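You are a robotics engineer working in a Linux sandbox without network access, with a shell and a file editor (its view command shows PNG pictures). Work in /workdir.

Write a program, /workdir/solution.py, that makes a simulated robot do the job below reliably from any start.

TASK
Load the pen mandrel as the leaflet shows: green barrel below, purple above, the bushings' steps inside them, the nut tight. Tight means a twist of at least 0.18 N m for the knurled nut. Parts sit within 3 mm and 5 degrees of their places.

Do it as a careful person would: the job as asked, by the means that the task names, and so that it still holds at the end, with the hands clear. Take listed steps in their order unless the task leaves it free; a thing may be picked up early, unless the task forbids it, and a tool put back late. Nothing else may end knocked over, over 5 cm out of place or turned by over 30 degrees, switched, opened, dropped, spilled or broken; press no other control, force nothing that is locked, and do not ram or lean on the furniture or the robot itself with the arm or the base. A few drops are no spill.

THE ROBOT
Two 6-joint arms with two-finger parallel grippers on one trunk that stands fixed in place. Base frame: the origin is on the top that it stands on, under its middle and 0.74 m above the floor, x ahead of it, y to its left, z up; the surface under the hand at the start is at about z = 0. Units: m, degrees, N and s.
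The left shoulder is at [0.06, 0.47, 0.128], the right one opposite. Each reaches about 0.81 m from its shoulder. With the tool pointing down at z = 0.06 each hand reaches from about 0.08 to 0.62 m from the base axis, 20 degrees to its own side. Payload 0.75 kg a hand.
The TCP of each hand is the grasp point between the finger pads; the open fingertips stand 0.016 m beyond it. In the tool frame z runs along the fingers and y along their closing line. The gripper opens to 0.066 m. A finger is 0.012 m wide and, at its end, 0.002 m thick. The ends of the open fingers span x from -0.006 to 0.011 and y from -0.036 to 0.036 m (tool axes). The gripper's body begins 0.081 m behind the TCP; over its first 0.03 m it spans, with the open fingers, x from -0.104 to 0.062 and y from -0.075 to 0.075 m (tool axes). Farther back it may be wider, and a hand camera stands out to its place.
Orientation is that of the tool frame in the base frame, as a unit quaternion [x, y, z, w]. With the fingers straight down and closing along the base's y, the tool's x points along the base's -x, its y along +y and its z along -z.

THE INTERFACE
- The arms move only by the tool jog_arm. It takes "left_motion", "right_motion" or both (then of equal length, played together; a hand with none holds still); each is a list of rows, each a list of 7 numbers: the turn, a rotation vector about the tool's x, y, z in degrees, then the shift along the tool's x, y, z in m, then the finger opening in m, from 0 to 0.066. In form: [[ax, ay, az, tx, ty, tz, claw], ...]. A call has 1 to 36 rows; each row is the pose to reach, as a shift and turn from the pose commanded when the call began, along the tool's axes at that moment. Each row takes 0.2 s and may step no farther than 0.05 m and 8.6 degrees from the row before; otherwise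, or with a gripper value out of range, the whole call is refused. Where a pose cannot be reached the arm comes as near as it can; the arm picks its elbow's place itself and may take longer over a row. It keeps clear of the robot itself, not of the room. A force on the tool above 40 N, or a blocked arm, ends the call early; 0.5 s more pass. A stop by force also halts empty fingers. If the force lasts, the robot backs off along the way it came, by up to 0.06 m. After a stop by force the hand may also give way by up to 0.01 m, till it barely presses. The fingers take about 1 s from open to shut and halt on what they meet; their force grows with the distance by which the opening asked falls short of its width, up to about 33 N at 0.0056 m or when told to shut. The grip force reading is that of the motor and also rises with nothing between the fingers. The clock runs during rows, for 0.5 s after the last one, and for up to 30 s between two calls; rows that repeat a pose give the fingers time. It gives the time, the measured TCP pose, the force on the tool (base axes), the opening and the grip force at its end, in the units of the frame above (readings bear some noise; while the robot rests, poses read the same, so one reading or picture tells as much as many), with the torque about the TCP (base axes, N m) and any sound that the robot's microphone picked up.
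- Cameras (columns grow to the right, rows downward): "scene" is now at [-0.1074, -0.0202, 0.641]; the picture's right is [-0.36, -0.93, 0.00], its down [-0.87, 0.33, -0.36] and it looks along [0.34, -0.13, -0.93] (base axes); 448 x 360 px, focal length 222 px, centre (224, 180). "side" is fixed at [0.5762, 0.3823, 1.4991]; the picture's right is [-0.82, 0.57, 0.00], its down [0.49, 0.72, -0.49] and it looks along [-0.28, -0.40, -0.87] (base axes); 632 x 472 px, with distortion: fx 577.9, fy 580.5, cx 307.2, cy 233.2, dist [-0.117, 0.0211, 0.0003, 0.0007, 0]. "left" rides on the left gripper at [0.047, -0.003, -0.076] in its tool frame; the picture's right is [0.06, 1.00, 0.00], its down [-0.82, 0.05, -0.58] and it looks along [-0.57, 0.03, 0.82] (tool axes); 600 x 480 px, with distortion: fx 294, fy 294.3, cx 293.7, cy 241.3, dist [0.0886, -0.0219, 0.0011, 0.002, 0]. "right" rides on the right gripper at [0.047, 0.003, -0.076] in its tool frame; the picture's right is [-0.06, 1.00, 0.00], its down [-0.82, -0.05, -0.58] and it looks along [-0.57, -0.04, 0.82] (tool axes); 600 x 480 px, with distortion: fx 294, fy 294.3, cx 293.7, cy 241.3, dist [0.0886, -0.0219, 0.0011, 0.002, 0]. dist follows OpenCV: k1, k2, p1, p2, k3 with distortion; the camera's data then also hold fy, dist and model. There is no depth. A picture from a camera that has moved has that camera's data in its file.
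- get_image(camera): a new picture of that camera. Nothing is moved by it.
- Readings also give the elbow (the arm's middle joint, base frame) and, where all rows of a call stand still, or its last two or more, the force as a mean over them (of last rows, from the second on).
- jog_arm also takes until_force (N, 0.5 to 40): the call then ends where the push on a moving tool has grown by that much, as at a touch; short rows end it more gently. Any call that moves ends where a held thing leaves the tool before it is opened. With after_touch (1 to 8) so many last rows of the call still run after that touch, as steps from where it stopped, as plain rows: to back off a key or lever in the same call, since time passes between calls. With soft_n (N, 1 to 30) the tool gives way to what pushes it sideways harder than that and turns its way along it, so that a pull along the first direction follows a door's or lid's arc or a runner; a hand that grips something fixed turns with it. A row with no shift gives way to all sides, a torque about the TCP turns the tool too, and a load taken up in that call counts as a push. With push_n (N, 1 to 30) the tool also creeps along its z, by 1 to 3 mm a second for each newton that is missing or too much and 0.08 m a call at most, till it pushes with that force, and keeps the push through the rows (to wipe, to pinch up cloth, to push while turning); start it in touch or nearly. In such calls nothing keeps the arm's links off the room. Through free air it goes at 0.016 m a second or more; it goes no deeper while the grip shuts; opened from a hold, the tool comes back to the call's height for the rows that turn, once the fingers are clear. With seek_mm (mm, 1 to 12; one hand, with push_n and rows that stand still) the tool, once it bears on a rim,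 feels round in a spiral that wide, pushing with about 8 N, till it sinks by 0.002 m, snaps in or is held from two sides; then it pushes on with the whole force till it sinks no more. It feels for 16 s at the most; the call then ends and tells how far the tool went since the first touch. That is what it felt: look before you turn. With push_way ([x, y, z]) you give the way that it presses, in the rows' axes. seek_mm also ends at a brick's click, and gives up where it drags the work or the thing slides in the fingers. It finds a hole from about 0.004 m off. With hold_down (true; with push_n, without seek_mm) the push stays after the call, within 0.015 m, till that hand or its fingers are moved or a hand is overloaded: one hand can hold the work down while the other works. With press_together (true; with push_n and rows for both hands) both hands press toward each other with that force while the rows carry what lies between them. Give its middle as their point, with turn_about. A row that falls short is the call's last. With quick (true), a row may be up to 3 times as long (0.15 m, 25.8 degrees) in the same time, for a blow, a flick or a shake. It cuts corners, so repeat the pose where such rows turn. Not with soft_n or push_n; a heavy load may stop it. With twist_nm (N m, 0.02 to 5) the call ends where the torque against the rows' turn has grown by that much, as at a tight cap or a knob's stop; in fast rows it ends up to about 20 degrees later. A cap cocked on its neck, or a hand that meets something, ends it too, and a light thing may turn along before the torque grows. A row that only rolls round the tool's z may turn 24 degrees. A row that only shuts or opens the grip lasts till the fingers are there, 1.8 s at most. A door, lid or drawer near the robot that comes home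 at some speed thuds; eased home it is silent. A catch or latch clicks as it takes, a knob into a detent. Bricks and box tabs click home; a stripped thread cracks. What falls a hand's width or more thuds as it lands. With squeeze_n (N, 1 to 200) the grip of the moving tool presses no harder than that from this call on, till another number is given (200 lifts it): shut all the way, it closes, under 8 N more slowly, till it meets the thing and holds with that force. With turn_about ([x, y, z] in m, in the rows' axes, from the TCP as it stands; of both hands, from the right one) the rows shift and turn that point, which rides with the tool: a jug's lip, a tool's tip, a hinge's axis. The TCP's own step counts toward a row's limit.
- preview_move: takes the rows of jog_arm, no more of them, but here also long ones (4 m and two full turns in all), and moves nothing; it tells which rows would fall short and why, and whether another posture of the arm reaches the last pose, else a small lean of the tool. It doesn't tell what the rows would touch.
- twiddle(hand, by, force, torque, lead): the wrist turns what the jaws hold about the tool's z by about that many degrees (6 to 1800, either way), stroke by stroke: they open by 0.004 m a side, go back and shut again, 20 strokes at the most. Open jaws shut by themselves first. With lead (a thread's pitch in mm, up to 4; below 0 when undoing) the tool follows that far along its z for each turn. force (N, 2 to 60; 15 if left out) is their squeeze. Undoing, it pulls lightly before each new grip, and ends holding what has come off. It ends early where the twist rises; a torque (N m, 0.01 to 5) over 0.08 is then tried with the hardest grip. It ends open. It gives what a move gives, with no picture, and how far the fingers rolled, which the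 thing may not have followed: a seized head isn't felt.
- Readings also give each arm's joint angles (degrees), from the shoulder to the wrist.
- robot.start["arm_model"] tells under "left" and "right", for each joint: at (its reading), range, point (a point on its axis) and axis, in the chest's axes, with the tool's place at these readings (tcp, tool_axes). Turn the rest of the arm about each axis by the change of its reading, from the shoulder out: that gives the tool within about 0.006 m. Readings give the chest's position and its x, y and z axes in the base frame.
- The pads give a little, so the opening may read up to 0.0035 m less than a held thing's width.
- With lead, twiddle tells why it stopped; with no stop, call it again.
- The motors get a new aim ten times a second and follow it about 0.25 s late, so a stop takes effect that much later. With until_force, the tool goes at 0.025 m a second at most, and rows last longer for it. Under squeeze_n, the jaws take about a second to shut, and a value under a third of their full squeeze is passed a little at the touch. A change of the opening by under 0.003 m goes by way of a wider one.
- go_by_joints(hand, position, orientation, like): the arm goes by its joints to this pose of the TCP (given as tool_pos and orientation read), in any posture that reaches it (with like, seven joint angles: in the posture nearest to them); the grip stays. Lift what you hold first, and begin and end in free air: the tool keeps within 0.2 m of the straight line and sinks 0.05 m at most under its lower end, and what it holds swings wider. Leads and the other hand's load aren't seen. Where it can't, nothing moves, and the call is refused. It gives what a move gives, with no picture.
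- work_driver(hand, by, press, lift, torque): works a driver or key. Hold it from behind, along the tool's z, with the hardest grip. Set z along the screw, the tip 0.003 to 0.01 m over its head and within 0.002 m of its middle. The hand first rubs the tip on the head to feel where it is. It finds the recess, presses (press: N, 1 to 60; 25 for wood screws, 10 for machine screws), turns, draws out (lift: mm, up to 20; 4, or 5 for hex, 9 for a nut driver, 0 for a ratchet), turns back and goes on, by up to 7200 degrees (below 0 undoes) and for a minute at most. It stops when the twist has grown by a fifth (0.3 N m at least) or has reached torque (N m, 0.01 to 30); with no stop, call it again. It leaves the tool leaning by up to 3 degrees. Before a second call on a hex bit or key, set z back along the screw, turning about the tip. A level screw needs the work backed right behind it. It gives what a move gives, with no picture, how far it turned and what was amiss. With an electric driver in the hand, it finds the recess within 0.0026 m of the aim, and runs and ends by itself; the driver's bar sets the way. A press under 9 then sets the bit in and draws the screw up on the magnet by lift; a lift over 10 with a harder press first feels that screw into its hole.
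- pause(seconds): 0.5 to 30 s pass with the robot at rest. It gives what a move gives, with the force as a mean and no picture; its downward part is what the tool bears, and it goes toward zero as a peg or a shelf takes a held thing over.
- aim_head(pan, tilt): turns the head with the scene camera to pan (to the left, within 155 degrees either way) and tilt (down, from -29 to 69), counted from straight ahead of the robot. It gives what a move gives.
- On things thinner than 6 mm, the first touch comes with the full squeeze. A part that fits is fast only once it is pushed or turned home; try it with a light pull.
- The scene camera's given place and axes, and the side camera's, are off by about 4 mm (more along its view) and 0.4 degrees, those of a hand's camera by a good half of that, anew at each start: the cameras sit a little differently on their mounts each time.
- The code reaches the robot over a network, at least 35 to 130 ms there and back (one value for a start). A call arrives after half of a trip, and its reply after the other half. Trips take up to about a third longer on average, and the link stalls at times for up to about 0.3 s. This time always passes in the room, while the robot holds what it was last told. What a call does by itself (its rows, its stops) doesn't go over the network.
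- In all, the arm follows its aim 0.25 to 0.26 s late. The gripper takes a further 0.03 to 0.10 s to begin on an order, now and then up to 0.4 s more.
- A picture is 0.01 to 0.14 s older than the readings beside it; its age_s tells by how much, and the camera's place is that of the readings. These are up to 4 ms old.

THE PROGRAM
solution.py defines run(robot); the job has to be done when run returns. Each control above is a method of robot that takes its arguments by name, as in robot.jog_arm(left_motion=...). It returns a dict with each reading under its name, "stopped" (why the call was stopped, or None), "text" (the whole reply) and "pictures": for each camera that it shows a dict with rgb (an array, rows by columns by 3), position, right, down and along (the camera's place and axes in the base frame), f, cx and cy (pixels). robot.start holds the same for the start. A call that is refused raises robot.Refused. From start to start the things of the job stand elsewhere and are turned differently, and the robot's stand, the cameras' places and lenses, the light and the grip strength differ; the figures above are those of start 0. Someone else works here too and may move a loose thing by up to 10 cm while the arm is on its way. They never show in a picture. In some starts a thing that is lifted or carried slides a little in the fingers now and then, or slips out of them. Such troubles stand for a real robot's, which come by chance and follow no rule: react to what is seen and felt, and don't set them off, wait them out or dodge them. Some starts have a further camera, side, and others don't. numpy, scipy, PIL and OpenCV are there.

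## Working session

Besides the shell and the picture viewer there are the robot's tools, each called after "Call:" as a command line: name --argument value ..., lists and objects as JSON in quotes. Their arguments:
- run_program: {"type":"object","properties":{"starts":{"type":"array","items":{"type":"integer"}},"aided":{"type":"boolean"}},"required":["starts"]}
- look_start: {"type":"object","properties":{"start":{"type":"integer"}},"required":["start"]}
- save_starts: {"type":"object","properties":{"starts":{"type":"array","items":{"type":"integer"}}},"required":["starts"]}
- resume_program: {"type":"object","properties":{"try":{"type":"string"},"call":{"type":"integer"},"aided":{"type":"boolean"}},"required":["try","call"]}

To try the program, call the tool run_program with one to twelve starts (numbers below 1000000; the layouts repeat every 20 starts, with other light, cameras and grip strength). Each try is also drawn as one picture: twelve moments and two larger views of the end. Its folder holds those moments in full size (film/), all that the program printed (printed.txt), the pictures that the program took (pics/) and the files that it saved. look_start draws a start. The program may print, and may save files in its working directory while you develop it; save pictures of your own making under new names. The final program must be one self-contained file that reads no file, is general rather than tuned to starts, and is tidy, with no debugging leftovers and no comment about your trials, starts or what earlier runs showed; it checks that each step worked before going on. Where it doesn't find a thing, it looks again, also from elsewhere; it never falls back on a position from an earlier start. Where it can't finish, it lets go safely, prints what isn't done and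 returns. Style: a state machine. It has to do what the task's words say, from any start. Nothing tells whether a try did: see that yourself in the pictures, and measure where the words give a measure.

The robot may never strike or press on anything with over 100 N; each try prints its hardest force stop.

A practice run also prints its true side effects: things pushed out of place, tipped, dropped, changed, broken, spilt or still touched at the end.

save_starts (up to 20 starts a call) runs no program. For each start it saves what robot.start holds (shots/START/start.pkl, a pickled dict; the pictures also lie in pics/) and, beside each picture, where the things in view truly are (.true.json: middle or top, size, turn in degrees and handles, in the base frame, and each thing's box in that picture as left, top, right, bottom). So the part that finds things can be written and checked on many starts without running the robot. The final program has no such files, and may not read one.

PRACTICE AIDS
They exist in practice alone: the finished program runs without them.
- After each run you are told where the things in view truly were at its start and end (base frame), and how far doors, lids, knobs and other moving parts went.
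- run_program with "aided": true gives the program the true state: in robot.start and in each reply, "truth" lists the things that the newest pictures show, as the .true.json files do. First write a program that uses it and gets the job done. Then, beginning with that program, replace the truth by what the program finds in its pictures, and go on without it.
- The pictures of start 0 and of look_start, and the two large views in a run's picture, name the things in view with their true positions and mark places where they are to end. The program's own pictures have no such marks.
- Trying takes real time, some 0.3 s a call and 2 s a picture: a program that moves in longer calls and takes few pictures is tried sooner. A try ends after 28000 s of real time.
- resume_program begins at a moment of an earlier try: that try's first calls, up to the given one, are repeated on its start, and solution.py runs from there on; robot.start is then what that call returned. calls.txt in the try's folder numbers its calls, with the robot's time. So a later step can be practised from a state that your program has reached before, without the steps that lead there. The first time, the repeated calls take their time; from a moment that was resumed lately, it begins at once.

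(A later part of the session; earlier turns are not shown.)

```bash
cd /workdir && cat src/a_geometry.py src/b_things.py src/c_picture.py
```

```text
"""Loads a pen mandrel with the right arm.

The arm's readings are first corrected against the hand camera. Then each part is found, picked up,
threaded on the rod, carried down to its seat and checked, and last the nut is screwed tight.
"""
from dataclasses import dataclass, field

import cv2
import numpy as np
from scipy import ndimage
from scipy.optimize import least_squares, linear_sum_assignment
from scipy.spatial.transform import Rotation

UP = np.array([0.0, 0.0, 1.0])
MM = 0.001


# ---------------------------------------------------------------- geometry

def unit(v):
    return v / (np.linalg.norm(v, axis=-1, keepdims=True) + 1e-12)


def turn(rotvec):
    return Rotation.from_rotvec(rotvec).as_matrix()


def rotvec(matrix):
    return Rotation.from_matrix(matrix).as_rotvec()


def heading(yaw):
    return np.array([np.cos(np.radians(yaw)), np.sin(np.radians(yaw)), 0.0])


def bearing(v):
    return float(np.degrees(np.arctan2(v[1], v[0])))


def angle(a, b):
    return float(np.degrees(np.arccos(np.clip(unit(a) @ unit(b), -1, 1))))


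def apart(a, b):
    """The level distance between two points."""
    return float(np.linalg.norm((a - b)[:2]))


def at_height(p, z):
    return np.array([p[0], p[1], z])


def tool_axes(yaw, lean=0.0):
    """The tool pointing down with its camera looking toward yaw; lean swings the fingers that way."""
    return Rotation.from_euler("ZY", [yaw, 180 - lean], degrees=True).as_matrix()


def line(a, b, count):
    """Points along an edge, each row with the edge's direction: [x, y, z, dx, dy, dz]."""
    a, b = np.asarray(a, float), np.asarray(b, float)
    share = (np.arange(count)[:, None] + 0.5) / count
    return np.hstack([a + (b - a) * share, np.tile(unit(b - a), (count, 1))])


def slab_edges(middle, yaw, length, width, bottom, top, eye, pitch):
    """The edges of a flat box that can be seen from eye."""
    along, across = heading(yaw) * length / 2, heading(yaw + 90) * width / 2
    edges = []
    for out, half in ((along, across), (across, -along), (-along, -across), (-across, along)):
        faces_eye = (eye - middle - out) @ out > 0
        heights = [top] if not faces_eye else [bottom] if top - bottom < 4 * MM else [bottom, top]
        for z in heights:
            mid = at_height(middle, z) + out
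            edges.append(line(mid - half, mid + half, int(2 * np.linalg.norm(half) / pitch)))
    return np.vstack(edges)


def twist(position, axes, to_position, to_axes):
    """The turn and the shift that lead from one pose to another."""
    return np.concatenate([rotvec(to_axes @ axes.T), to_position - position])


def twisted(position, axes, by):
    return position + by[3:], turn(by[:3]) @ axes


def raised(pose, by):
    return pose[0] + by * UP, pose[1]


def moved(edges, by, centre):
    """Edge rows after a twist about centre; several twists give as many copies."""
    by = np.asarray(by)
    back = np.swapaxes(turn(by[..., :3]), -1, -2)
    return np.concatenate([(edges[:, :3] - centre) @ back + centre + by[..., None, 3:], edges[:, 3:] @ back], axis=-1)


def shifted(edges, by):
    """Edge rows after a level shift or one in space; several shifts give as many copies."""
    by = np.asarray(by)
    return edges + np.concatenate([by, np.zeros((*by.shape[:-1], 6 - by.shape[-1]))], axis=-1)[..., None, :]


def grid(reach, pitch):
    ticks = pitch * np.arange(-round(reach / pitch), round(reach / pitch) + 1)
    return np.stack(np.meshgrid(ticks, ticks), axis=-1).reshape(-1, 2)


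def tamed(misfit, scale):
    """Residuals whose squares grow only slowly beyond scale, so that stray matches count little."""
    return np.sign(misfit) * scale * np.sqrt(np.log1p((misfit / scale) ** 2))


def climb(score, spread, widths, count=500):
    """The offsets, within about spread, that score best: found by sampling ever more narrowly."""
    draw = np.random.default_rng(0).multivariate_normal
    middle, scatter = np.zeros(len(spread)), np.eye(len(spread))
    for width in widths:
        trials = draw(middle, scatter, count)
        merit = score(trials * spread, width) * np.exp(-0.01 * (trials ** 2).sum(axis=1))
        best = trials[np.argsort(-merit)[:count // 12]]
        middle, scatter = best[:count // 24].mean(axis=0), 1.3 * np.cov(best.T) + 0.0004 * np.eye(len(spread))
    return middle * spread


class Body:
    """A turned shape, given in mm: outline (radius, height) from foot to top, sharp rims, and bore."""

    def __init__(self, outline, rims, bore=0.0, pitch=1.5):
        self.radii, self.heights = np.array(outline, float).T * MM
        self.rims = np.array(rims, float).reshape(-1, 2) * MM
        self.bore, self.pitch = bore * MM, pitch * MM
        self.length, self.radius = self.heights[-1], self.radii.max()

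    def hides(self, points, foot, axis, eye):
        """Which of the points lie behind this body."""
        steps = np.geomspace(0.7 * MM, 0.22, 48)[:, None, None]
        steps = np.minimum(steps, np.linalg.norm(eye - points, axis=1)[:, None])
        probes = points + steps * unit(eye - points) - foot
        height = probes @ axis
        radius = np.linalg.norm(probes - height[..., None] * axis, axis=-1)
        skin = 0.15 * MM
        inside = ((height > skin) & (height < self.length - skin) & (radius > self.bore)
                  & (radius < np.interp(height, self.heights, self.radii) - skin))
        return inside.any(axis=0)

    def edges(self, foot, axis, eye):
        """The silhouette and the rims that can be seen from eye."""
        eye_height = (eye - foot) @ axis
        near = eye - foot - eye_height * axis
        distance, near = np.linalg.norm(near) + 1e-9, unit(near)
        side = np.cross(axis, near)
        edges = []
        for r0, r1, h0, h1 in zip(self.radii, self.radii[1:], self.heights, self.heights[1:]):
            count = int((h1 - h0) / self.pitch)
            if not count:
                continue
            slope = (r1 - r0) / (h1 - h0)
            h = h0 + (h1 - h0) * (np.arange(count)[:, None] + 0.5) / count
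            r = r0 + slope * (h - h0)
            cos = (r + slope * (eye_height - h)) / distance
            for sign in (-1, 1):
                out = cos * near + sign * np.sqrt(np.maximum(1 - cos ** 2, 0)) * side
                rows = np.hstack([foot + r * out + h * axis, unit(axis + slope * out)])
                edges.append(rows[np.abs(cos[:, 0]) < 0.97])
        for r, h in self.rims:
            count = max(12, int(2 * np.pi * r / self.pitch))
            a = 2 * np.pi * (np.arange(count)[:, None] + 0.5) / count
            out = np.cos(a) * near + np.sin(a) * side
            edges.append(np.hstack([foot + r * out + h * axis, np.cross(axis, out)]))
        edges = np.vstack(edges)
        return edges[~self.hides(edges[:, :3], foot, axis, eye)]


@dataclass
class Solid:
    """A body at a place."""
    body: Body
    foot: np.ndarray
    axis: np.ndarray = field(default_factory=UP.copy)

    @property
    def middle(self):
        return self.foot + self.axis * self.body.length / 2

    @property
    def top(self):
        return self.foot + self.axis * self.body.length

    def edges(self, eye, others=()):
        return unhidden(self.body.edges(self.foot, self.axis, eye), eye, others)

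    def moved(self, by, centre):
        row = moved(np.concatenate([self.foot, self.axis])[None], by, centre)[0]
        return Solid(self.body, row[:3], row[3:])

    def into(self, position, axes):
        return Solid(self.body, (self.foot - position) @ axes, self.axis @ axes)

    def out_of(self, position, axes):
        return Solid(self.body, position + axes @ self.foot, axes @ self.axis)


def unhidden(edges, eye, solids):
    for solid in solids:
        edges = edges[~solid.body.hides(edges[:, :3], solid.foot, solid.axis, eye)]
    return edges


# ---------------------------------------------------------------- the things

BOARD_LENGTH, BOARD_WIDTH, BOARD_TOP = 0.56, 0.16, 0.014
BOARD_TINT = 0.195, -0.295   # log of red over green, and of blue over green
MAT_WIDTH, MAT_TOP = 0.14, 0.016

DISC = Body([(60, 0), (60, 18.5), (56, 22.2)], [(60, 0), (60, 18.5), (56, 22.2)], pitch=5)
COLLAR = Body([(11, 0), (11, 11.8)], [(11, 11.8)], pitch=3)
SHAFT = Body([(3.08, 0), (3.08, 171)], [], pitch=4)
THREAD = Body([(3.08, 0), (3.08, 14.7), (1.9, 16)], [(3.08, 14.7)], pitch=1)
THREAD_PITCH = 1.27 * MM
STEP = 7 * MM


@dataclass(eq=False)
class Kind:
    """A kind of part, with its foot being the end that goes on the rod first."""
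    name: str
    body: Body
    colour: str
    grip: float             # how high over the foot the pads take it
    sunk: float = 0.0       # how far the foot goes into the part below it
    socketed: bool = False  # whether it is kept with its step in a socket


def barrel(length):
    heights = np.linspace(0, length, 10)
    radii = 10.2 - 1.5 * (2 * heights / length - 1) ** 2
    return Body(list(zip(radii, heights)), [(8.7, 0), (8.7, length), (5.55, 0), (5.55, length)], bore=5.3)


def bushing(step_below, step_above):
    low = 7 * step_below
    high = low + 14
    outline, rims = [(7.7, low), (7.7, high)], [(7.7, low), (7.7, high), (3.9, 0), (3.9, high + 7 * step_above)]
    if step_below:
        outline, rims = [(4.3, 0), (5.2, 2), (5.2, 7), *outline], [*rims, (5.2, low)]
    if step_above:
        outline, rims = [*outline, (5.2, high), (5.2, high + 5), (4.3, high + 7)], [*rims, (5.2, high)]
    return Body(outline, rims, bore=3.2, pitch=1.2)


SPACER = Kind("black spacer", Body([(9.1, 0), (9.1, 20)], [(9.1, 0), (9.1, 20), (3.45, 0), (3.45, 20)], 3.2),
              "black", 0.014)
STEP_UP = Kind("lower end bushing", bushing(False, True), "steel", 0.013)
DOUBLE = Kind("double bushing", bushing(True, True), "steel", 0.0205, STEP, socketed=True)
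STEP_DOWN = Kind("upper end bushing", bushing(True, False), "steel", 0.0205, STEP, socketed=True)
GREEN = Kind("green barrel", barrel(54), "green", 0.030, STEP)
PURPLE = Kind("purple barrel", barrel(44), "purple", 0.024, STEP)
NUT = Kind("knurled nut", Body([(8, 0), (8, 6), (13.8, 6), (13.8, 18)],
                               [(8, 0), (13.8, 6), (13.8, 18), (3.9, 0), (3.9, 18)], 3.0), "brass", 0.014)
ORDER = (SPACER, STEP_UP, GREEN, DOUBLE, PURPLE, STEP_DOWN, SPACER, NUT)

COLOURS = {
    "green": lambda red, blue, light: (red < -0.15) & (blue < -0.15),
    "purple": lambda red, blue, light: (red > 0.1) & (blue > 0.2),
    "brass": lambda red, blue, light: (red > 0.05) & (blue < -0.65),
    "black": lambda red, blue, light: (np.abs(red) < 0.17) & (np.abs(blue) < 0.24) & (light < 4.6),
    "steel": lambda red, blue, light: (np.abs(red) < 0.14) & (np.abs(blue) < 0.16),
}


# ---------------------------------------------------------------- pictures

class Picture:
    """A picture with its lens and its camera's pose, and the search for a model's edges in it."""

    def __init__(self, data):
        self.rgb = data["rgb"]
        self.eye = np.array(data["position"], float)
        self.axes = Rotation.from_matrix(np.array([data["right"], data["down"], data["along"]]).T).as_matrix()
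        self.focal = np.array([data["f"], data.get("fy", data["f"])])
        self.centre = np.array([data["cx"], data["cy"]])
        self.dist = np.array(data.get("dist", np.zeros(5)), float)
        self.size = np.array(self.rgb.shape[1::-1])
        self.tone = cv2.GaussianBlur(16 * np.sqrt(self.rgb.astype(np.float32) + 4), (0, 0), 0.7)
        light = np.log(cv2.GaussianBlur(self.rgb.astype(np.float32), (0, 0), 0.7) + 6)
        self.red, self.blue, self.light = light[..., 0] - light[..., 1], light[..., 2] - light[..., 1], light[..., 1]
        self.blocked = np.zeros(self.rgb.shape[:2], bool)

    def balance(self, wood):
        """Takes out the camera's colour cast, by points that lie on the board."""
        pixels = self.project(wood)
        columns, rows = pixels[self.shows(pixels)].astype(int).T
        if len(rows) > 40:
            for plane, usual in zip((self.red, self.blue), BOARD_TINT):
                plane -= np.clip(np.median(plane[rows, columns]) - usual, -0.12, 0.12)

    def project(self, points):
        local = (points - self.eye) @ self.axes
        depth = np.maximum(local[..., 2], MM)
        x, y = local[..., 0] / depth, local[..., 1] / depth
        k1, k2, p1, p2, k3 = self.dist
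        r2 = np.minimum(x * x + y * y, 2.5)
        gain = 1 + r2 * (k1 + r2 * (k2 + r2 * k3))
        u = x * gain + 2 * p1 * x * y + p2 * (r2 + 2 * np.minimum(x * x, 2.5))
        v = y * gain + 2 * p2 * x * y + p1 * (r2 + 2 * np.minimum(y * y, 2.5))
        return np.clip(np.stack([u, v], axis=-1) * self.focal + self.centre, -3000, 3000)

    def on_plane(self, pixel, z):
        """Where the ray through a pixel meets the level plane at z; None if it never does."""
        matrix = np.array([[self.focal[0], 0, self.centre[0]], [0, self.focal[1], self.centre[1]], [0, 0, 1]])
        ideal = cv2.undistortPoints(np.array([[pixel]], float), matrix, self.dist).ravel()
        ray = self.axes @ np.append(ideal, 1)
        return self.eye + ray * (z - self.eye[2]) / ray[2] if ray[2] < -0.05 else None

    def shows(self, pixels):
        inside = ((pixels > 2) & (pixels < self.size - 3)).all(axis=-1)
        index = np.clip(pixels, 0, self.size - 1).astype(int)
        return inside & ~self.blocked[index[..., 1], index[..., 0]]

    @staticmethod
    def sample(image, pixels):
        flat = pixels.reshape(-1, pixels.shape[-2], 2).astype(np.float32)
        values = cv2.remap(image, flat[..., 0], flat[..., 1], cv2.INTER_LINEAR, borderMode=cv2.BORDER_REPLICATE)
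        return values.reshape(pixels.shape[:-1] + image.shape[2:])

    def trace(self, edges):
        """The pixels of edge points, and the unit normals there."""
        pixels = self.project(edges[..., :3])
        along = unit(self.project(edges[..., :3] + 1e-4 * edges[..., 3:]) - pixels)
        return pixels, np.stack([-along[..., 1], along[..., 0]], axis=-1)

    def support(self, edges, width=1.0):
        """How well each set of edge points lies on edges of the picture that run the same way, 0 to 1."""
        pixels, normals = self.trace(edges)
        along = normals[..., ::-1] * [1, -1]
        across, lengthwise = (np.linalg.norm(self.sample(self.tone, pixels + width * way)
                                             - self.sample(self.tone, pixels - width * way), axis=-1)
                              for way in (normals, along))
        step = np.maximum(across - lengthwise - 1.5 * width, 0)
        shown = self.shows(pixels)
        return (step / (step + 10) * shown).sum(axis=-1) / np.maximum(shown.sum(axis=-1), 0.4 * shown.shape[-1])

    def match(self, edges, reach):
        """For each edge point the picture's edge within reach pixels: its place, normal and weight."""
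        pixels, normals = self.trace(edges)
        offsets = np.arange(-reach - 1, reach + 1.01, 0.5)
        probes = pixels[:, None] + offsets[:, None] * normals[:, None]
        along = (normals[:, ::-1] * [1, -1])[:, None]
        tone = sum(self.sample(self.tone, probes + k * along) for k in (-1, 0, 1)) / 3
        slope = np.linalg.norm(tone[:, 2:] - tone[:, :-2], axis=2)
        before, here, after = slope[:, :-2], slope[:, 1:-1], slope[:, 2:]
        offsets = offsets[2:-2]
        merit = np.minimum(here, 25) * np.exp(-(offsets / reach) ** 2) * ((here >= before) & (here >= after))
        best = np.arange(len(edges)), merit.argmax(axis=1)
        bend = np.minimum(before[best] - 2 * here[best] + after[best], -1e-6)
        offset = offsets[best[1]] + np.clip(0.25 * (before[best] - after[best]) / bend, -0.25, 0.25)
        weight = np.clip((here[best] - 2) / 8, 0, 1) * (merit[best] > 0) * self.shows(pixels)
        return pixels + offset[:, None] * normals, normals, weight

    def misfit(self, edges, matches):
        targets, normals, weight = matches
        return ((self.project(edges[:, :3]) - targets) * normals).sum(axis=1) * weight

    def agreement(self, edges):
        """The share of the edge points in view that lie within a pixel of an edge of the picture."""
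        targets, normals, weight = self.match(edges, 2.5)
        near = np.abs(self.misfit(edges, (targets, normals, 1))) < 1
        return (near & (weight > 0.25)).sum() / max(self.shows(self.project(edges[:, :3])).sum(), 20)

    def blobs(self, mask, least):
        """The middle pixel and the area of each patch of a mask."""
        _, _, stats, middles = cv2.connectedComponentsWithStats((mask & ~self.blocked).astype(np.uint8))
        return [(middle, area) for middle, area in zip(middles[1:], stats[1:, 4]) if area >= least]

    def scale(self, point):
        """Pixels to the metre at a point."""
        return self.focal[0] / max((point - self.eye) @ self.axes[:, 2], MM)
```

```bash
cd /workdir && cat src/d_arm.py
```

```text
# ---------------------------------------------------------------- the arm

class Trouble(Exception):
    """A step did not work."""


class Lost(Trouble):
    """The held part has left the fingers."""


class Moved(Trouble):
    """The mandrel is not where it was."""


class Arm:
    """The right arm. Its poses are the readings, corrected by what the hand camera has shown."""

    # How far each joint trails its command; for the shoulder, per metre of reach.
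    PLAY = np.radians([0.2, 1.7, 0.58, 0.17, 0.25, 0.2])
    # The likely size of the errors: joint offsets, sag, the camera's tilt, the base's tilt and height.
    ERRORS = np.append(np.radians([1.5, 1.5, 2, 2, 4] + [2] * 3 + [0.4] * 3 + [0.4] * 2), 2 * MM)
    WIDE = 0.066

    def __init__(self, robot):
        self.robot = robot
        model, chest = robot.start["arm_model"]["right"], np.array(robot.start["chest position"])
        self.real = [i for i, axis in enumerate(model["axis"]) if any(axis)]
        self.home = np.radians(model["at"])[self.real]
        self.home_tool = model["tcp"] + chest, Rotation.from_matrix(np.transpose(model["tool_axes"])).as_matrix()
        self.hinges = unit(np.array(model["axis"])[self.real])
        self.pivots = np.array(model["point"])[self.real] + chest
        self.shoulder = self.pivots[1]
        self.errors = np.zeros(len(self.ERRORS))
        self.lag = np.zeros(6)
        self.claw = self.WIDE
        self.held = None
        self.read(robot.start)
        self.mounts = []
        self.note_mount(Picture(robot.start["pictures"]["right"]))
        self.eye, self.view = self.nominal_eye, self.nominal_view

    # Kinematics

    def forward(self, joints):
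        """The tool's position and axes at these joint angles, and its twist for a turn of each joint."""
        axes, shift, hinges, pivots = np.eye(3), np.zeros(3), [], []
        for hinge, pivot, step in zip(self.hinges, self.pivots, turn(self.hinges * (joints - self.home)[:, None])):
            hinges.append(axes @ hinge)
            pivots.append(axes @ pivot + shift)
            axes, shift = axes @ step, shift + axes @ (pivot - step @ pivot)
        position = axes @ self.home_tool[0] + shift
        return position, axes @ self.home_tool[1], np.hstack([hinges, np.cross(hinges, position - pivots)]).T

    @staticmethod
    def joint_steps(jacobian, by):
        weights = np.array([0.2] * 3 + [1] * 3)
        weighted = jacobian * weights[:, None]
        return np.linalg.solve(weighted.T @ weighted + 4e-5 * np.eye(6), weighted.T @ (by * weights))

    def correction(self, joints, errors):
        """The shift and turn that take the tool from where it is read to where it is."""
        position, axes, jacobian = self.forward(joints)
        weight = -(jacobian[3:].T + np.cross(jacobian[:3].T, axes[:, 2] * -0.12))[:, 2]
        offsets = np.append(0, errors[:5])
        offsets[[1, 2, 4]] += errors[5:8] * weight[[1, 2, 4]]
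        true_position, true_axes, _ = self.forward(joints + offsets)
        tilt = turn([*errors[11:13], 0])
        true_position = self.shoulder + tilt @ (true_position - self.shoulder) + errors[13] * UP
        spin = tilt @ true_axes @ axes.T
        return true_position - spin @ position, spin

    def true_pose(self, reading, errors):
        joints, position, axes = reading
        shift, spin = self.correction(joints, errors)
        return shift + spin @ position, spin @ axes

    def read(self, reply):
        self.reading = (np.radians(reply["right_joint angles"])[self.real], np.array(reply["right_tool_pos"]),
                        Rotation.from_quat(reply["right_orientation"]).as_matrix())
        self.force, self.torque = np.array(reply["right_ft_force"]), np.array(reply["right_ft_torque"])
        self.opening = reply["right_opening"]

    @property
    def pose(self):
        return self.true_pose(self.reading, self.errors)

    @property
    def position(self):
        return self.pose[0]

    @property
    def axes(self):
        return self.pose[1]

    def outward(self, point):
        return bearing(point - self.shoulder)

    def gap(self, pose, balls):
        """The least distance from the hand at a pose to these balls: [x, y, z, radius]."""
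        jaw = self.claw / 2 / MM
        boxes = np.array([[-104, 62, 75, -250, -81], [20, 75, 25, -110, -60], [-35, 30, jaw + 32, -81, -20],
                          [-16, 13, jaw + 20, -20, -2], [-8, 11, jaw + 9, -2, 16]]) * MM
        low, high = boxes[:, [0, 2, 3]] * [1, -1, 1], boxes[:, [1, 2, 4]]
        local = ((balls[:, :3] - pose[0]) @ pose[1])[:, None]
        return (np.linalg.norm(np.maximum(low - local, local - high).clip(0), axis=2) - balls[:, 3:]).min()

    # Motion

    def play(self, position):
        return self.PLAY * [1, np.linalg.norm((position - self.shoulder)[:2]), 1, 1, 1, 1]

    def plan(self, poses):
        """Rows through these poses, each leading the joints by their play; and the lead and travel at the end."""
        joints, lag, travel, last = self.reading[0], self.lag, np.zeros(6), self.pose
        jacobian = self.forward(joints)[2]
        origin, frame = twisted(*self.reading[1:], jacobian @ lag)
        rows = []
        for pose in poses:
            steps = self.joint_steps(jacobian, twist(*last, *pose))
            joints, travel, last = joints + steps, travel * (travel * steps > 0) + steps, pose
            shift, spin = self.correction(joints, self.errors)
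            aim = spin.T @ (pose[0] - shift), spin.T @ pose[1]
            *reached, jacobian = self.forward(joints)
            joints = joints + self.joint_steps(jacobian, twist(*reached, *aim))
            lag = np.clip(lag + 8 * steps, -self.play(pose[0]), self.play(pose[0]))
            position, axes = twisted(*aim, jacobian @ lag)
            rows.append([*np.degrees(rotvec(frame.T @ axes)), *(position - origin) @ frame, self.claw])
        return np.array(rows).tolist(), lag, travel

    def path(self, poses, pace, spin=6.5):
        """Poses on straight lines through the given ones, at most pace metres and spin degrees apart."""
        steps, last = [], self.pose
        for pose in poses:
            by = twist(*last, *pose)
            count = int(max(np.linalg.norm(by[3:]) / pace, np.degrees(np.linalg.norm(by[:3])) / spin)) + 1
            steps += [twisted(*last, by * (k + 1) / count) for k in range(count)]
            last = pose
        return steps

    def call(self, control, **arguments):
        """Uses a control of the robot. Tells whether it ran to its end, and keeps the reply."""
        self.reply = control(**arguments)
        self.read(self.reply)
        finished = not self.reply["stopped"] and "out of reach" not in self.reply["text"]
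        if not finished:
            self.lag = np.zeros(6)
        if self.held and self.opening < self.held.body.radius:
            raise Lost("the part left the fingers")
        return finished

    def follow(self, poses, **options):
        """Takes the tool through these poses, one to a row. Tells whether it got to the last."""
        for first in range(0, len(poses), 30):
            part = poses[first:first + 30]
            rows, lag, travel = self.plan(part)
            if not self.call(self.robot.jog_arm, right_motion=rows, **options):
                return False
            play = self.play(self.position)
            short = self.joint_steps(self.forward(self.reading[0])[2], twist(*self.pose, *part[-1]))
            self.lag = np.where(np.abs(travel) > 2 * play, lag, np.clip(lag + short, -play, play))
        return True

    def move(self, *poses, pace=0.035, **options):
        return self.follow(self.path(poses, pace), **options)

    def settle(self, pose, within=0.7 * MM, tries=5):
        """Nudges the tool till it is at the pose. Gives the distance that is left."""
        for _ in range(tries):
            off = twist(*self.pose, *pose)
            if np.linalg.norm(off * [0.05, 0.05, 0.02, 1, 1, 0.5]) < within or not self.move(pose):
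                break
        return np.linalg.norm(self.position - pose[0])

    def ease(self):
        """Lifts the tool till it bears on nothing."""
        for _ in range(4):
            if self.force[2] > 11:
                self.move(raised(self.pose, 1.5 * MM))

    def stay(self, rows, **options):
        return self.call(self.robot.jog_arm, right_motion=[[0, 0, 0, 0, 0, 0, self.claw]] * rows, **options)

    def roll(self, by, rows, **options):
        """Rolls the tool clockwise about its fingers. Tells whether it got all the way."""
        motion = [[0, 0, by * (row + 1) / rows, 0, 0, 0, self.claw] for row in range(rows)]
        return self.call(self.robot.jog_arm, right_motion=motion, **options)

    def grip(self, claw, **options):
        self.claw = claw
        self.stay(3, **options)

    def in_reach(self, *poses):
        rows = self.plan(self.path(poses, 0.06, 20))[0]
        return "every row is in reach" in self.robot.preview_move(right_motion=rows[-36:])["text"]

    # The hand camera

    def note_mount(self, picture):
        """Averages where the robot believes its camera to sit on the tool."""
        _, position, axes = self.reading
        self.mounts.append(((picture.eye - position) @ axes, axes.T @ picture.axes))
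        eyes, views = zip(*self.mounts)
        self.nominal_eye = np.mean(eyes, axis=0)
        self.nominal_view = Rotation.from_matrix(np.array(views)).mean().as_matrix()

    def picture(self, data=None):
        picture = Picture(data or self.robot.get_image(camera="right")["pictures"]["right"])
        self.note_mount(picture)
        axes = picture.axes @ self.nominal_view.T
        picture.reading = self.reading = self.reading[0], picture.eye - axes @ self.nominal_eye, axes
        self.place(picture, self.errors)
        self.mask_fingers(picture)
        return picture

    def place(self, picture, errors):
        """Sets a picture's camera where these errors of the arm put it."""
        position, axes = self.true_pose(picture.reading, errors)
        axes = axes @ turn(errors[8:11])
        picture.eye, picture.axes = position + axes @ self.eye, axes @ self.view

    def finger_corners(self):
        """For each finger, in the tool frame: up its inner edge, its two tip corners, up its outer edge."""
        corners = np.array([[-15.6, 4.1, -24], [-0.7, -0.1, 16], [9.6, -0.1, 16], [12.1, 14.1, -4]]) * MM
        corners[:, 1] += self.opening / 2
        return corners * [1, -1, 1], corners

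    def mask_fingers(self, picture):
        mask = np.zeros(picture.blocked.shape, np.uint8)
        width, height = picture.size
        position, axes = self.pose
        for corners, side in zip(self.finger_corners(), (0, width)):
            inner, near_tip, far_tip, _ = picture.project(position + corners @ axes.T)
            base = near_tip + (inner - near_tip) * (height - near_tip[1]) / (inner[1] - near_tip[1])
            outline = [base, near_tip, far_tip, (side, far_tip[1] + 20), (side, height)]
            cv2.fillPoly(mask, [np.round(outline).astype(np.int32)], 1)
        picture.blocked = cv2.dilate(mask, np.ones((5, 5), np.uint8)) > 0

    def find_fingers(self, picture):
        """Learns from the fingers' outline where the camera really sits. Tells if the outline fits."""
        edges = np.vstack([line(a + (b - a) * 0.1, b + (a - b) * 0.1, 14) for corners in self.finger_corners()
                           for a, b in zip(corners, corners[1:])])
        picture.eye, picture.axes, picture.blocked = self.eye, self.view, picture.blocked & False
        shift = climb(lambda trials, width: picture.support(shifted(edges, -trials), width),
                      np.full(3, 3 * MM), (6, 5, 4, 3, 2, 1.5))
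        for reach in (4, 2, 2):
            matches = picture.match(shifted(edges, -shift), reach)
            shift = least_squares(lambda x: picture.misfit(shifted(edges, -x), matches), shift,
                                  loss="cauchy", f_scale=0.4, x_scale=MM).x
        fits = picture.agreement(shifted(edges, -shift)) > 0.6
        if fits:
            self.eye = self.eye + shift
        return fits
```

```bash
cd /workdir && cat src/e_scene.py src/f_parts.py
```

```text
# ---------------------------------------------------------------- the board and the stand

@dataclass
class Scene:
    """Where the board lies, where the mandrel stands on it, and how many parts are on their seats."""
    board: np.ndarray
    yaw: float
    foot: np.ndarray
    loaded: int = 0

    def change(self, by):
        self.board, self.foot = self.board + [*by[:2], 0], self.foot + [*by[3:5], 0]
        self.yaw += np.degrees(by[2])

    def stand(self):
        solids, foot = [], self.foot
        for body in (DISC, COLLAR, SHAFT, THREAD):
            solids.append(Solid(body, foot))
            foot = solids[-1].top
        return solids

    def seats(self):
        """Every part as it is to sit on the rod."""
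        solids, top = [], self.stand()[1].top
        for kind in ORDER:
            solids.append(Solid(kind.body, top - kind.sunk * UP))
            top = solids[-1].top
        return solids

    def stack(self):
        return self.seats()[:self.loaded]

    @property
    def tip(self):
        return self.stand()[-1].top

    def board_points(self):
        points = grid(BOARD_LENGTH / 2 - 0.01, 0.01)
        points = points[(np.abs(points[:, 0]) > MAT_WIDTH / 2) & (np.abs(points[:, 1]) < BOARD_WIDTH / 2 - 0.005)]
        return at_height(self.board, BOARD_TOP) + points @ [heading(self.yaw), heading(self.yaw + 90)]

    def off_middle(self, point):
        return [abs((point - self.board) @ heading(self.yaw + quarter)) for quarter in (0, 90)]

    def surrounds(self, point):
        """Whether a part could stand at this point: on the board or near it, and beside the mandrel's base."""
        along, across = self.off_middle(point)
        return max(along - BOARD_LENGTH / 2, across - BOARD_WIDTH / 2) < 0.1 and apart(point, self.foot) > DISC.radius

    def ground(self, point):
        """The height of the board, the mat or the table under a point."""
        along, across = self.off_middle(point)
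        if max(along, across) < MAT_WIDTH / 2:
            return MAT_TOP
        return BOARD_TOP if along < BOARD_LENGTH / 2 and across < BOARD_WIDTH / 2 else 0.0

    def board_edges(self, eye):
        edges = np.vstack([slab_edges(self.board, self.yaw, BOARD_LENGTH, BOARD_WIDTH, 0, BOARD_TOP, eye, 0.012),
                           slab_edges(self.board, self.yaw, MAT_WIDTH, MAT_WIDTH, BOARD_TOP, MAT_TOP, eye, 0.005)])
        return unhidden(edges, eye, self.stand()[:1])

    def stand_edges(self, eye, others=()):
        solids = self.stand()
        return np.vstack([solid.edges(eye, [*solids[1:], *self.stack(), *others]) for solid in solids])

    def stack_edges(self, eye, others=()):
        stack = self.stack()
        return [solid.edges(eye, [*stack, self.stand()[2], *others])[::3] for solid in stack]

    def edges(self, eye):
        return np.vstack([self.board_edges(eye), self.stand_edges(eye)])


def find_disc(picture):
    """The feet of all teal patches that have the size and the outline of the mandrel's base, best first."""
    teal = ndimage.binary_opening((picture.red < -0.16) & (np.abs(picture.blue) < 0.2))
    found = []
    for pixel, area in picture.blobs(teal, 150):
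        middle = picture.on_plane(pixel, MAT_TOP + DISC.length * 0.7)
        if middle is None or not 0.3 < area / (np.pi * (DISC.radius * picture.scale(middle)) ** 2) < 1.8:
            continue
        foot = at_height(middle, MAT_TOP)
        edges = Solid(DISC, foot).edges(picture.eye)
        shift = climb(lambda trials, width: picture.support(shifted(edges, trials), width),
                      np.full(2, 8 * MM), (3, 2, 1), 240)
        found.append((picture.support(shifted(edges, shift)), foot + [*shift, 0]))
    return [foot for merit, foot in sorted(found, key=lambda item: -item[0])]


def find_scene(picture):
    """The mandrel on its board, as a picture from afar shows them; None if it doesn't."""
    for foot in find_disc(picture):
        shifts = grid(0.03, 0.006)
        trials = []
        for yaw in range(0, 180, 2):
            edges = Scene(foot, yaw, foot).board_edges(picture.eye)
            merit = picture.support(shifted(edges, shifts), 1.5)
            trials.append((merit.max(), yaw, tuple(shifts[merit.argmax()])))
        merit, yaw, shift = max(trials)
        if merit > 0.33:
            return Scene(foot + [*shift, 0], yaw, foot)
    return None


def align(picture, edges_from, spread):
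    """Moves a picture's camera, within about spread, till the given edges lie on the picture's."""
    edges = edges_from(picture.eye)
    edges = edges[(np.abs(picture.project(edges[:, :3]) - picture.size / 2) < picture.size * 0.6).all(axis=1)]
    widths = np.geomspace(max(2, spread[0] * picture.focal[0] * 0.8), 1.5, 10)
    by = climb(lambda trials, width: picture.support(moved(edges, trials, picture.eye), width), spread, widths)
    for reach in (4, 3, 2):
        matches = picture.match(moved(edges, by, picture.eye), reach)
        by = least_squares(lambda x: np.append(tamed(picture.misfit(moved(edges, x, picture.eye), matches), reach / 4),
                                               x / spread), by, x_scale=spread).x
    back = turn(-by[:3])
    picture.eye, picture.axes = picture.eye - back @ by[3:], back @ picture.axes


def calibrate(arm, scene, pictures):
    """Fits the arm's errors and the scene to pictures whose cameras have been aligned with it."""
    views = []
    for picture in pictures:
        board, stand = scene.board_edges(picture.eye), scene.stand_edges(picture.eye)
        views.append((picture, board, stand, picture.match(np.vstack([board, stand]), 2.5)))
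    spread = np.append(arm.ERRORS, [0.02, 0.02, 0.1, 0.02, 0.02])

    def misfit(x):
        errors, (bx, by, spin, sx, sy) = x[:-5], x[-5:]
        rows = [x / spread]
        for picture, board, stand, matches in views:
            arm.place(picture, errors)
            edges = np.vstack([moved(board, [0, 0, spin, bx, by, 0], scene.board), stand + [sx, sy, 0, 0, 0, 0]])
            rows.append(0.3 * tamed(picture.misfit(edges, matches), 2))
        return np.concatenate(rows)

    x = least_squares(misfit, np.append(arm.errors, np.zeros(5)), x_scale=spread, ftol=1e-4).x
    arm.errors = x[:-5]
    for picture in pictures:
        arm.place(picture, arm.errors)
    scene.change(x[-5:])


# ---------------------------------------------------------------- the parts

@dataclass(eq=False)
class Sighting:
    """A loose part: for each kind that it might be, how well that fits and where it then stands."""
    merit: dict
    solid: dict

    @property
    def likeliest(self):
        return self.solid[max(self.merit, key=self.merit.get)]


def outline(kind, solid, eye, others=()):
    """The visible edges of a loose part; a step that it stands on is taken to be in its socket."""
    edges = solid.edges(eye, others)
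    if kind.socketed and solid.axis[2] > 0.9:
        edges = edges[(edges[:, :3] - solid.foot) @ solid.axis > STEP - 0.1 * MM]
    return edges


def tint(picture, kind, solid):
    """The share of the part's patch in the picture that has the part's colour."""
    across = unit(np.cross(solid.axis, picture.eye - solid.foot))
    points = np.array([solid.foot + solid.axis * solid.body.length * height + across * solid.body.radius * side
                       for height in np.linspace(0.4, 1, 7) for side in np.linspace(-0.8, 0.8, 7)])
    pixels = picture.project(points)
    pixels = np.round(pixels[picture.shows(pixels)]).astype(int)
    values = (plane[pixels[:, 1], pixels[:, 0]] for plane in (picture.red, picture.blue, picture.light))
    return COLOURS[kind.colour](*values).sum() / max(len(pixels), 20)


def in_view(picture, solid):
    return picture.shows(picture.project(np.array([solid.foot, solid.middle, solid.top]))).sum() >= 2


def quality(picture, edges):
    return (picture.support(edges) + picture.agreement(edges)) / 2


def shifts_along(*directions):
    return np.hstack([np.zeros((len(directions), 3)), directions])


def turns_about(*rotvecs):
    return np.hstack([np.radians(rotvecs), np.zeros((len(rotvecs), 3))])


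def refine(picture, edges, centre, ways, start=None):
    """The twist about centre that lays edges on the picture's: a sum of the given ways, each of its likely size."""
    x = np.zeros(len(ways)) if start is None else start
    for reach in (3, 2, 1.5):
        matches = picture.match(moved(edges, x @ ways, centre), reach)
        x = least_squares(lambda x: np.append(tamed(picture.misfit(moved(edges, x @ ways, centre), matches), 0.6), x),
                          x, ftol=1e-4).x
    return x @ ways


def locate(picture, kind, solid, reach):
    """The part where the picture shows it, within reach of where it is expected, and how well it fits."""
    pitch = 1 / picture.scale(solid.middle)
    for span, width in ((reach, max(1.0, reach / pitch / 20)), (3 * pitch, 1.0)):
        shifts = grid(span, width * pitch)
        merit = picture.support(shifted(outline(kind, solid, picture.eye), shifts), width)
        solid = Solid(solid.body, solid.foot + [*shifts[merit.argmax()], 0], solid.axis)
    ways = shifts_along(*np.diag([3, 3, 0.7]) * MM)
    solid = solid.moved(refine(picture, outline(kind, solid, picture.eye), solid.middle, ways), solid.middle)
    return solid, quality(picture, outline(kind, solid, picture.eye))


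def locate_held(picture, solid, axes, pads):
    """The part that is held at pads by a tool with these axes, which may have slid or tipped, and how well it fits."""
    across, closing, along = axes.T

    def fit(solid, give):
        ways = np.vstack([shifts_along(across * 2 * MM, closing * 0.6 * MM, along * give * MM),
                          turns_about(closing * 2 * give, across * 0.5)])
        for spread in (1.0, 0.25):
            steps = spread * np.linspace(-2.5, 2.5, 15)
            trials = np.stack(np.meshgrid(steps, [0], steps, steps, [0]), axis=-1).reshape(-1, 5)
            merit = picture.support(moved(solid.edges(picture.eye)[::2], trials @ ways, pads), 1 + 1.5 * spread)
            best = (merit * np.exp(-0.01 * (trials ** 2).sum(axis=1))).argmax()
            solid = solid.moved(trials[best] @ ways, pads)
        solid = solid.moved(refine(picture, solid.edges(picture.eye), pads, ways), pads)
        return solid, quality(picture, solid.edges(picture.eye))

    as_gripped, slid = fit(solid, 0.3), fit(solid, 3)
    return slid if slid[1] > as_gripped[1] + 0.05 else as_gripped


def standing(kind, point, scene):
    return Solid(kind.body, at_height(point, scene.ground(point) + 2 * MM * kind.socketed))


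def guesses(pictures, scene, kinds):
    """A kind and a place for each small patch that has a part's colour and lies on the board or near it."""
    found = []
    for picture in pictures:
        for colour, test in COLOURS.items():
            mask = ndimage.binary_closing(test(picture.red, picture.blue, picture.light), iterations=2)
            for pixel, area in picture.blobs(ndimage.binary_opening(mask), 10):
                for kind in (kind for kind in kinds if kind.colour == colour):
                    point = picture.on_plane(pixel, BOARD_TOP + 0.7 * kind.body.length)
                    if point is None or not scene.surrounds(point):
                        continue
                    known = any(other is kind and apart(solid.foot, point) < 5 * MM for other, solid in found)
                    if not known and 20 < area / (picture.scale(point) * MM) ** 2 < 2500:
                        found.append((kind, standing(kind, point, scene)))
    return found


def weigh(pictures, kind, solid, others):
    """How well the nearest pictures together support a guess, and the place near it where they do."""
    shifts, votes, weights = grid(9 * MM, 0.75 * MM), [], []
    side = round(len(shifts) ** 0.5)
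    pictures = [picture for picture in pictures if in_view(picture, solid)]
    pictures = sorted(pictures, key=lambda picture: np.linalg.norm(picture.eye - solid.foot))[:4]
    for picture in pictures:
        edges = outline(kind, solid, picture.eye, others)
        if len(edges) > 20:
            merit = picture.support(shifted(edges[::len(edges) // 100 + 1], shifts)).reshape(side, side)
            votes.append(0.4 * merit + 0.6 * ndimage.maximum_filter(merit, 3))
            weights.append(picture.scale(solid.middle))
    if not votes:
        return 0.0, solid
    merit = np.average(votes, axis=0, weights=weights).ravel()
    solid = Solid(solid.body, solid.foot + [*shifts[merit.argmax()], 0], solid.axis)
    colour = np.mean([tint(picture, kind, solid) for picture in pictures])
    return merit.max() * min(1.0, 0.5 + colour / 0.5) * (1.0 if len(votes) > 1 else 0.8), solid


def find_parts(pictures, scene, kinds):
    """The loose parts of these kinds that the pictures show."""
    rated = [(*weigh(pictures, kind, solid, scene.stand()), kind) for kind, solid in guesses(pictures, scene, kinds)]
    found = []
    for merit, solid, kind in sorted(rated, key=lambda item: -item[0]):
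        same = [part for part in found if apart(part.likeliest.foot, solid.foot) < 14 * MM]
        if same:
            same[0].merit.setdefault(kind, merit)
            same[0].solid.setdefault(kind, solid)
        elif merit > 0.47:
            found.append(Sighting({kind: merit}, {kind: solid}))
    return found


def assign(sightings, wanted):
    """Shares the sightings out among the wanted kinds so that they fit best together: (kind, sighting) pairs."""
    merit = np.array([[part.merit.get(kind, 0.0) for part in sightings] for kind in wanted])
    return [(wanted[row], sightings[column]) for row, column in zip(*linear_sum_assignment(merit, maximize=True))
            if merit[row, column] > 0.4]
```

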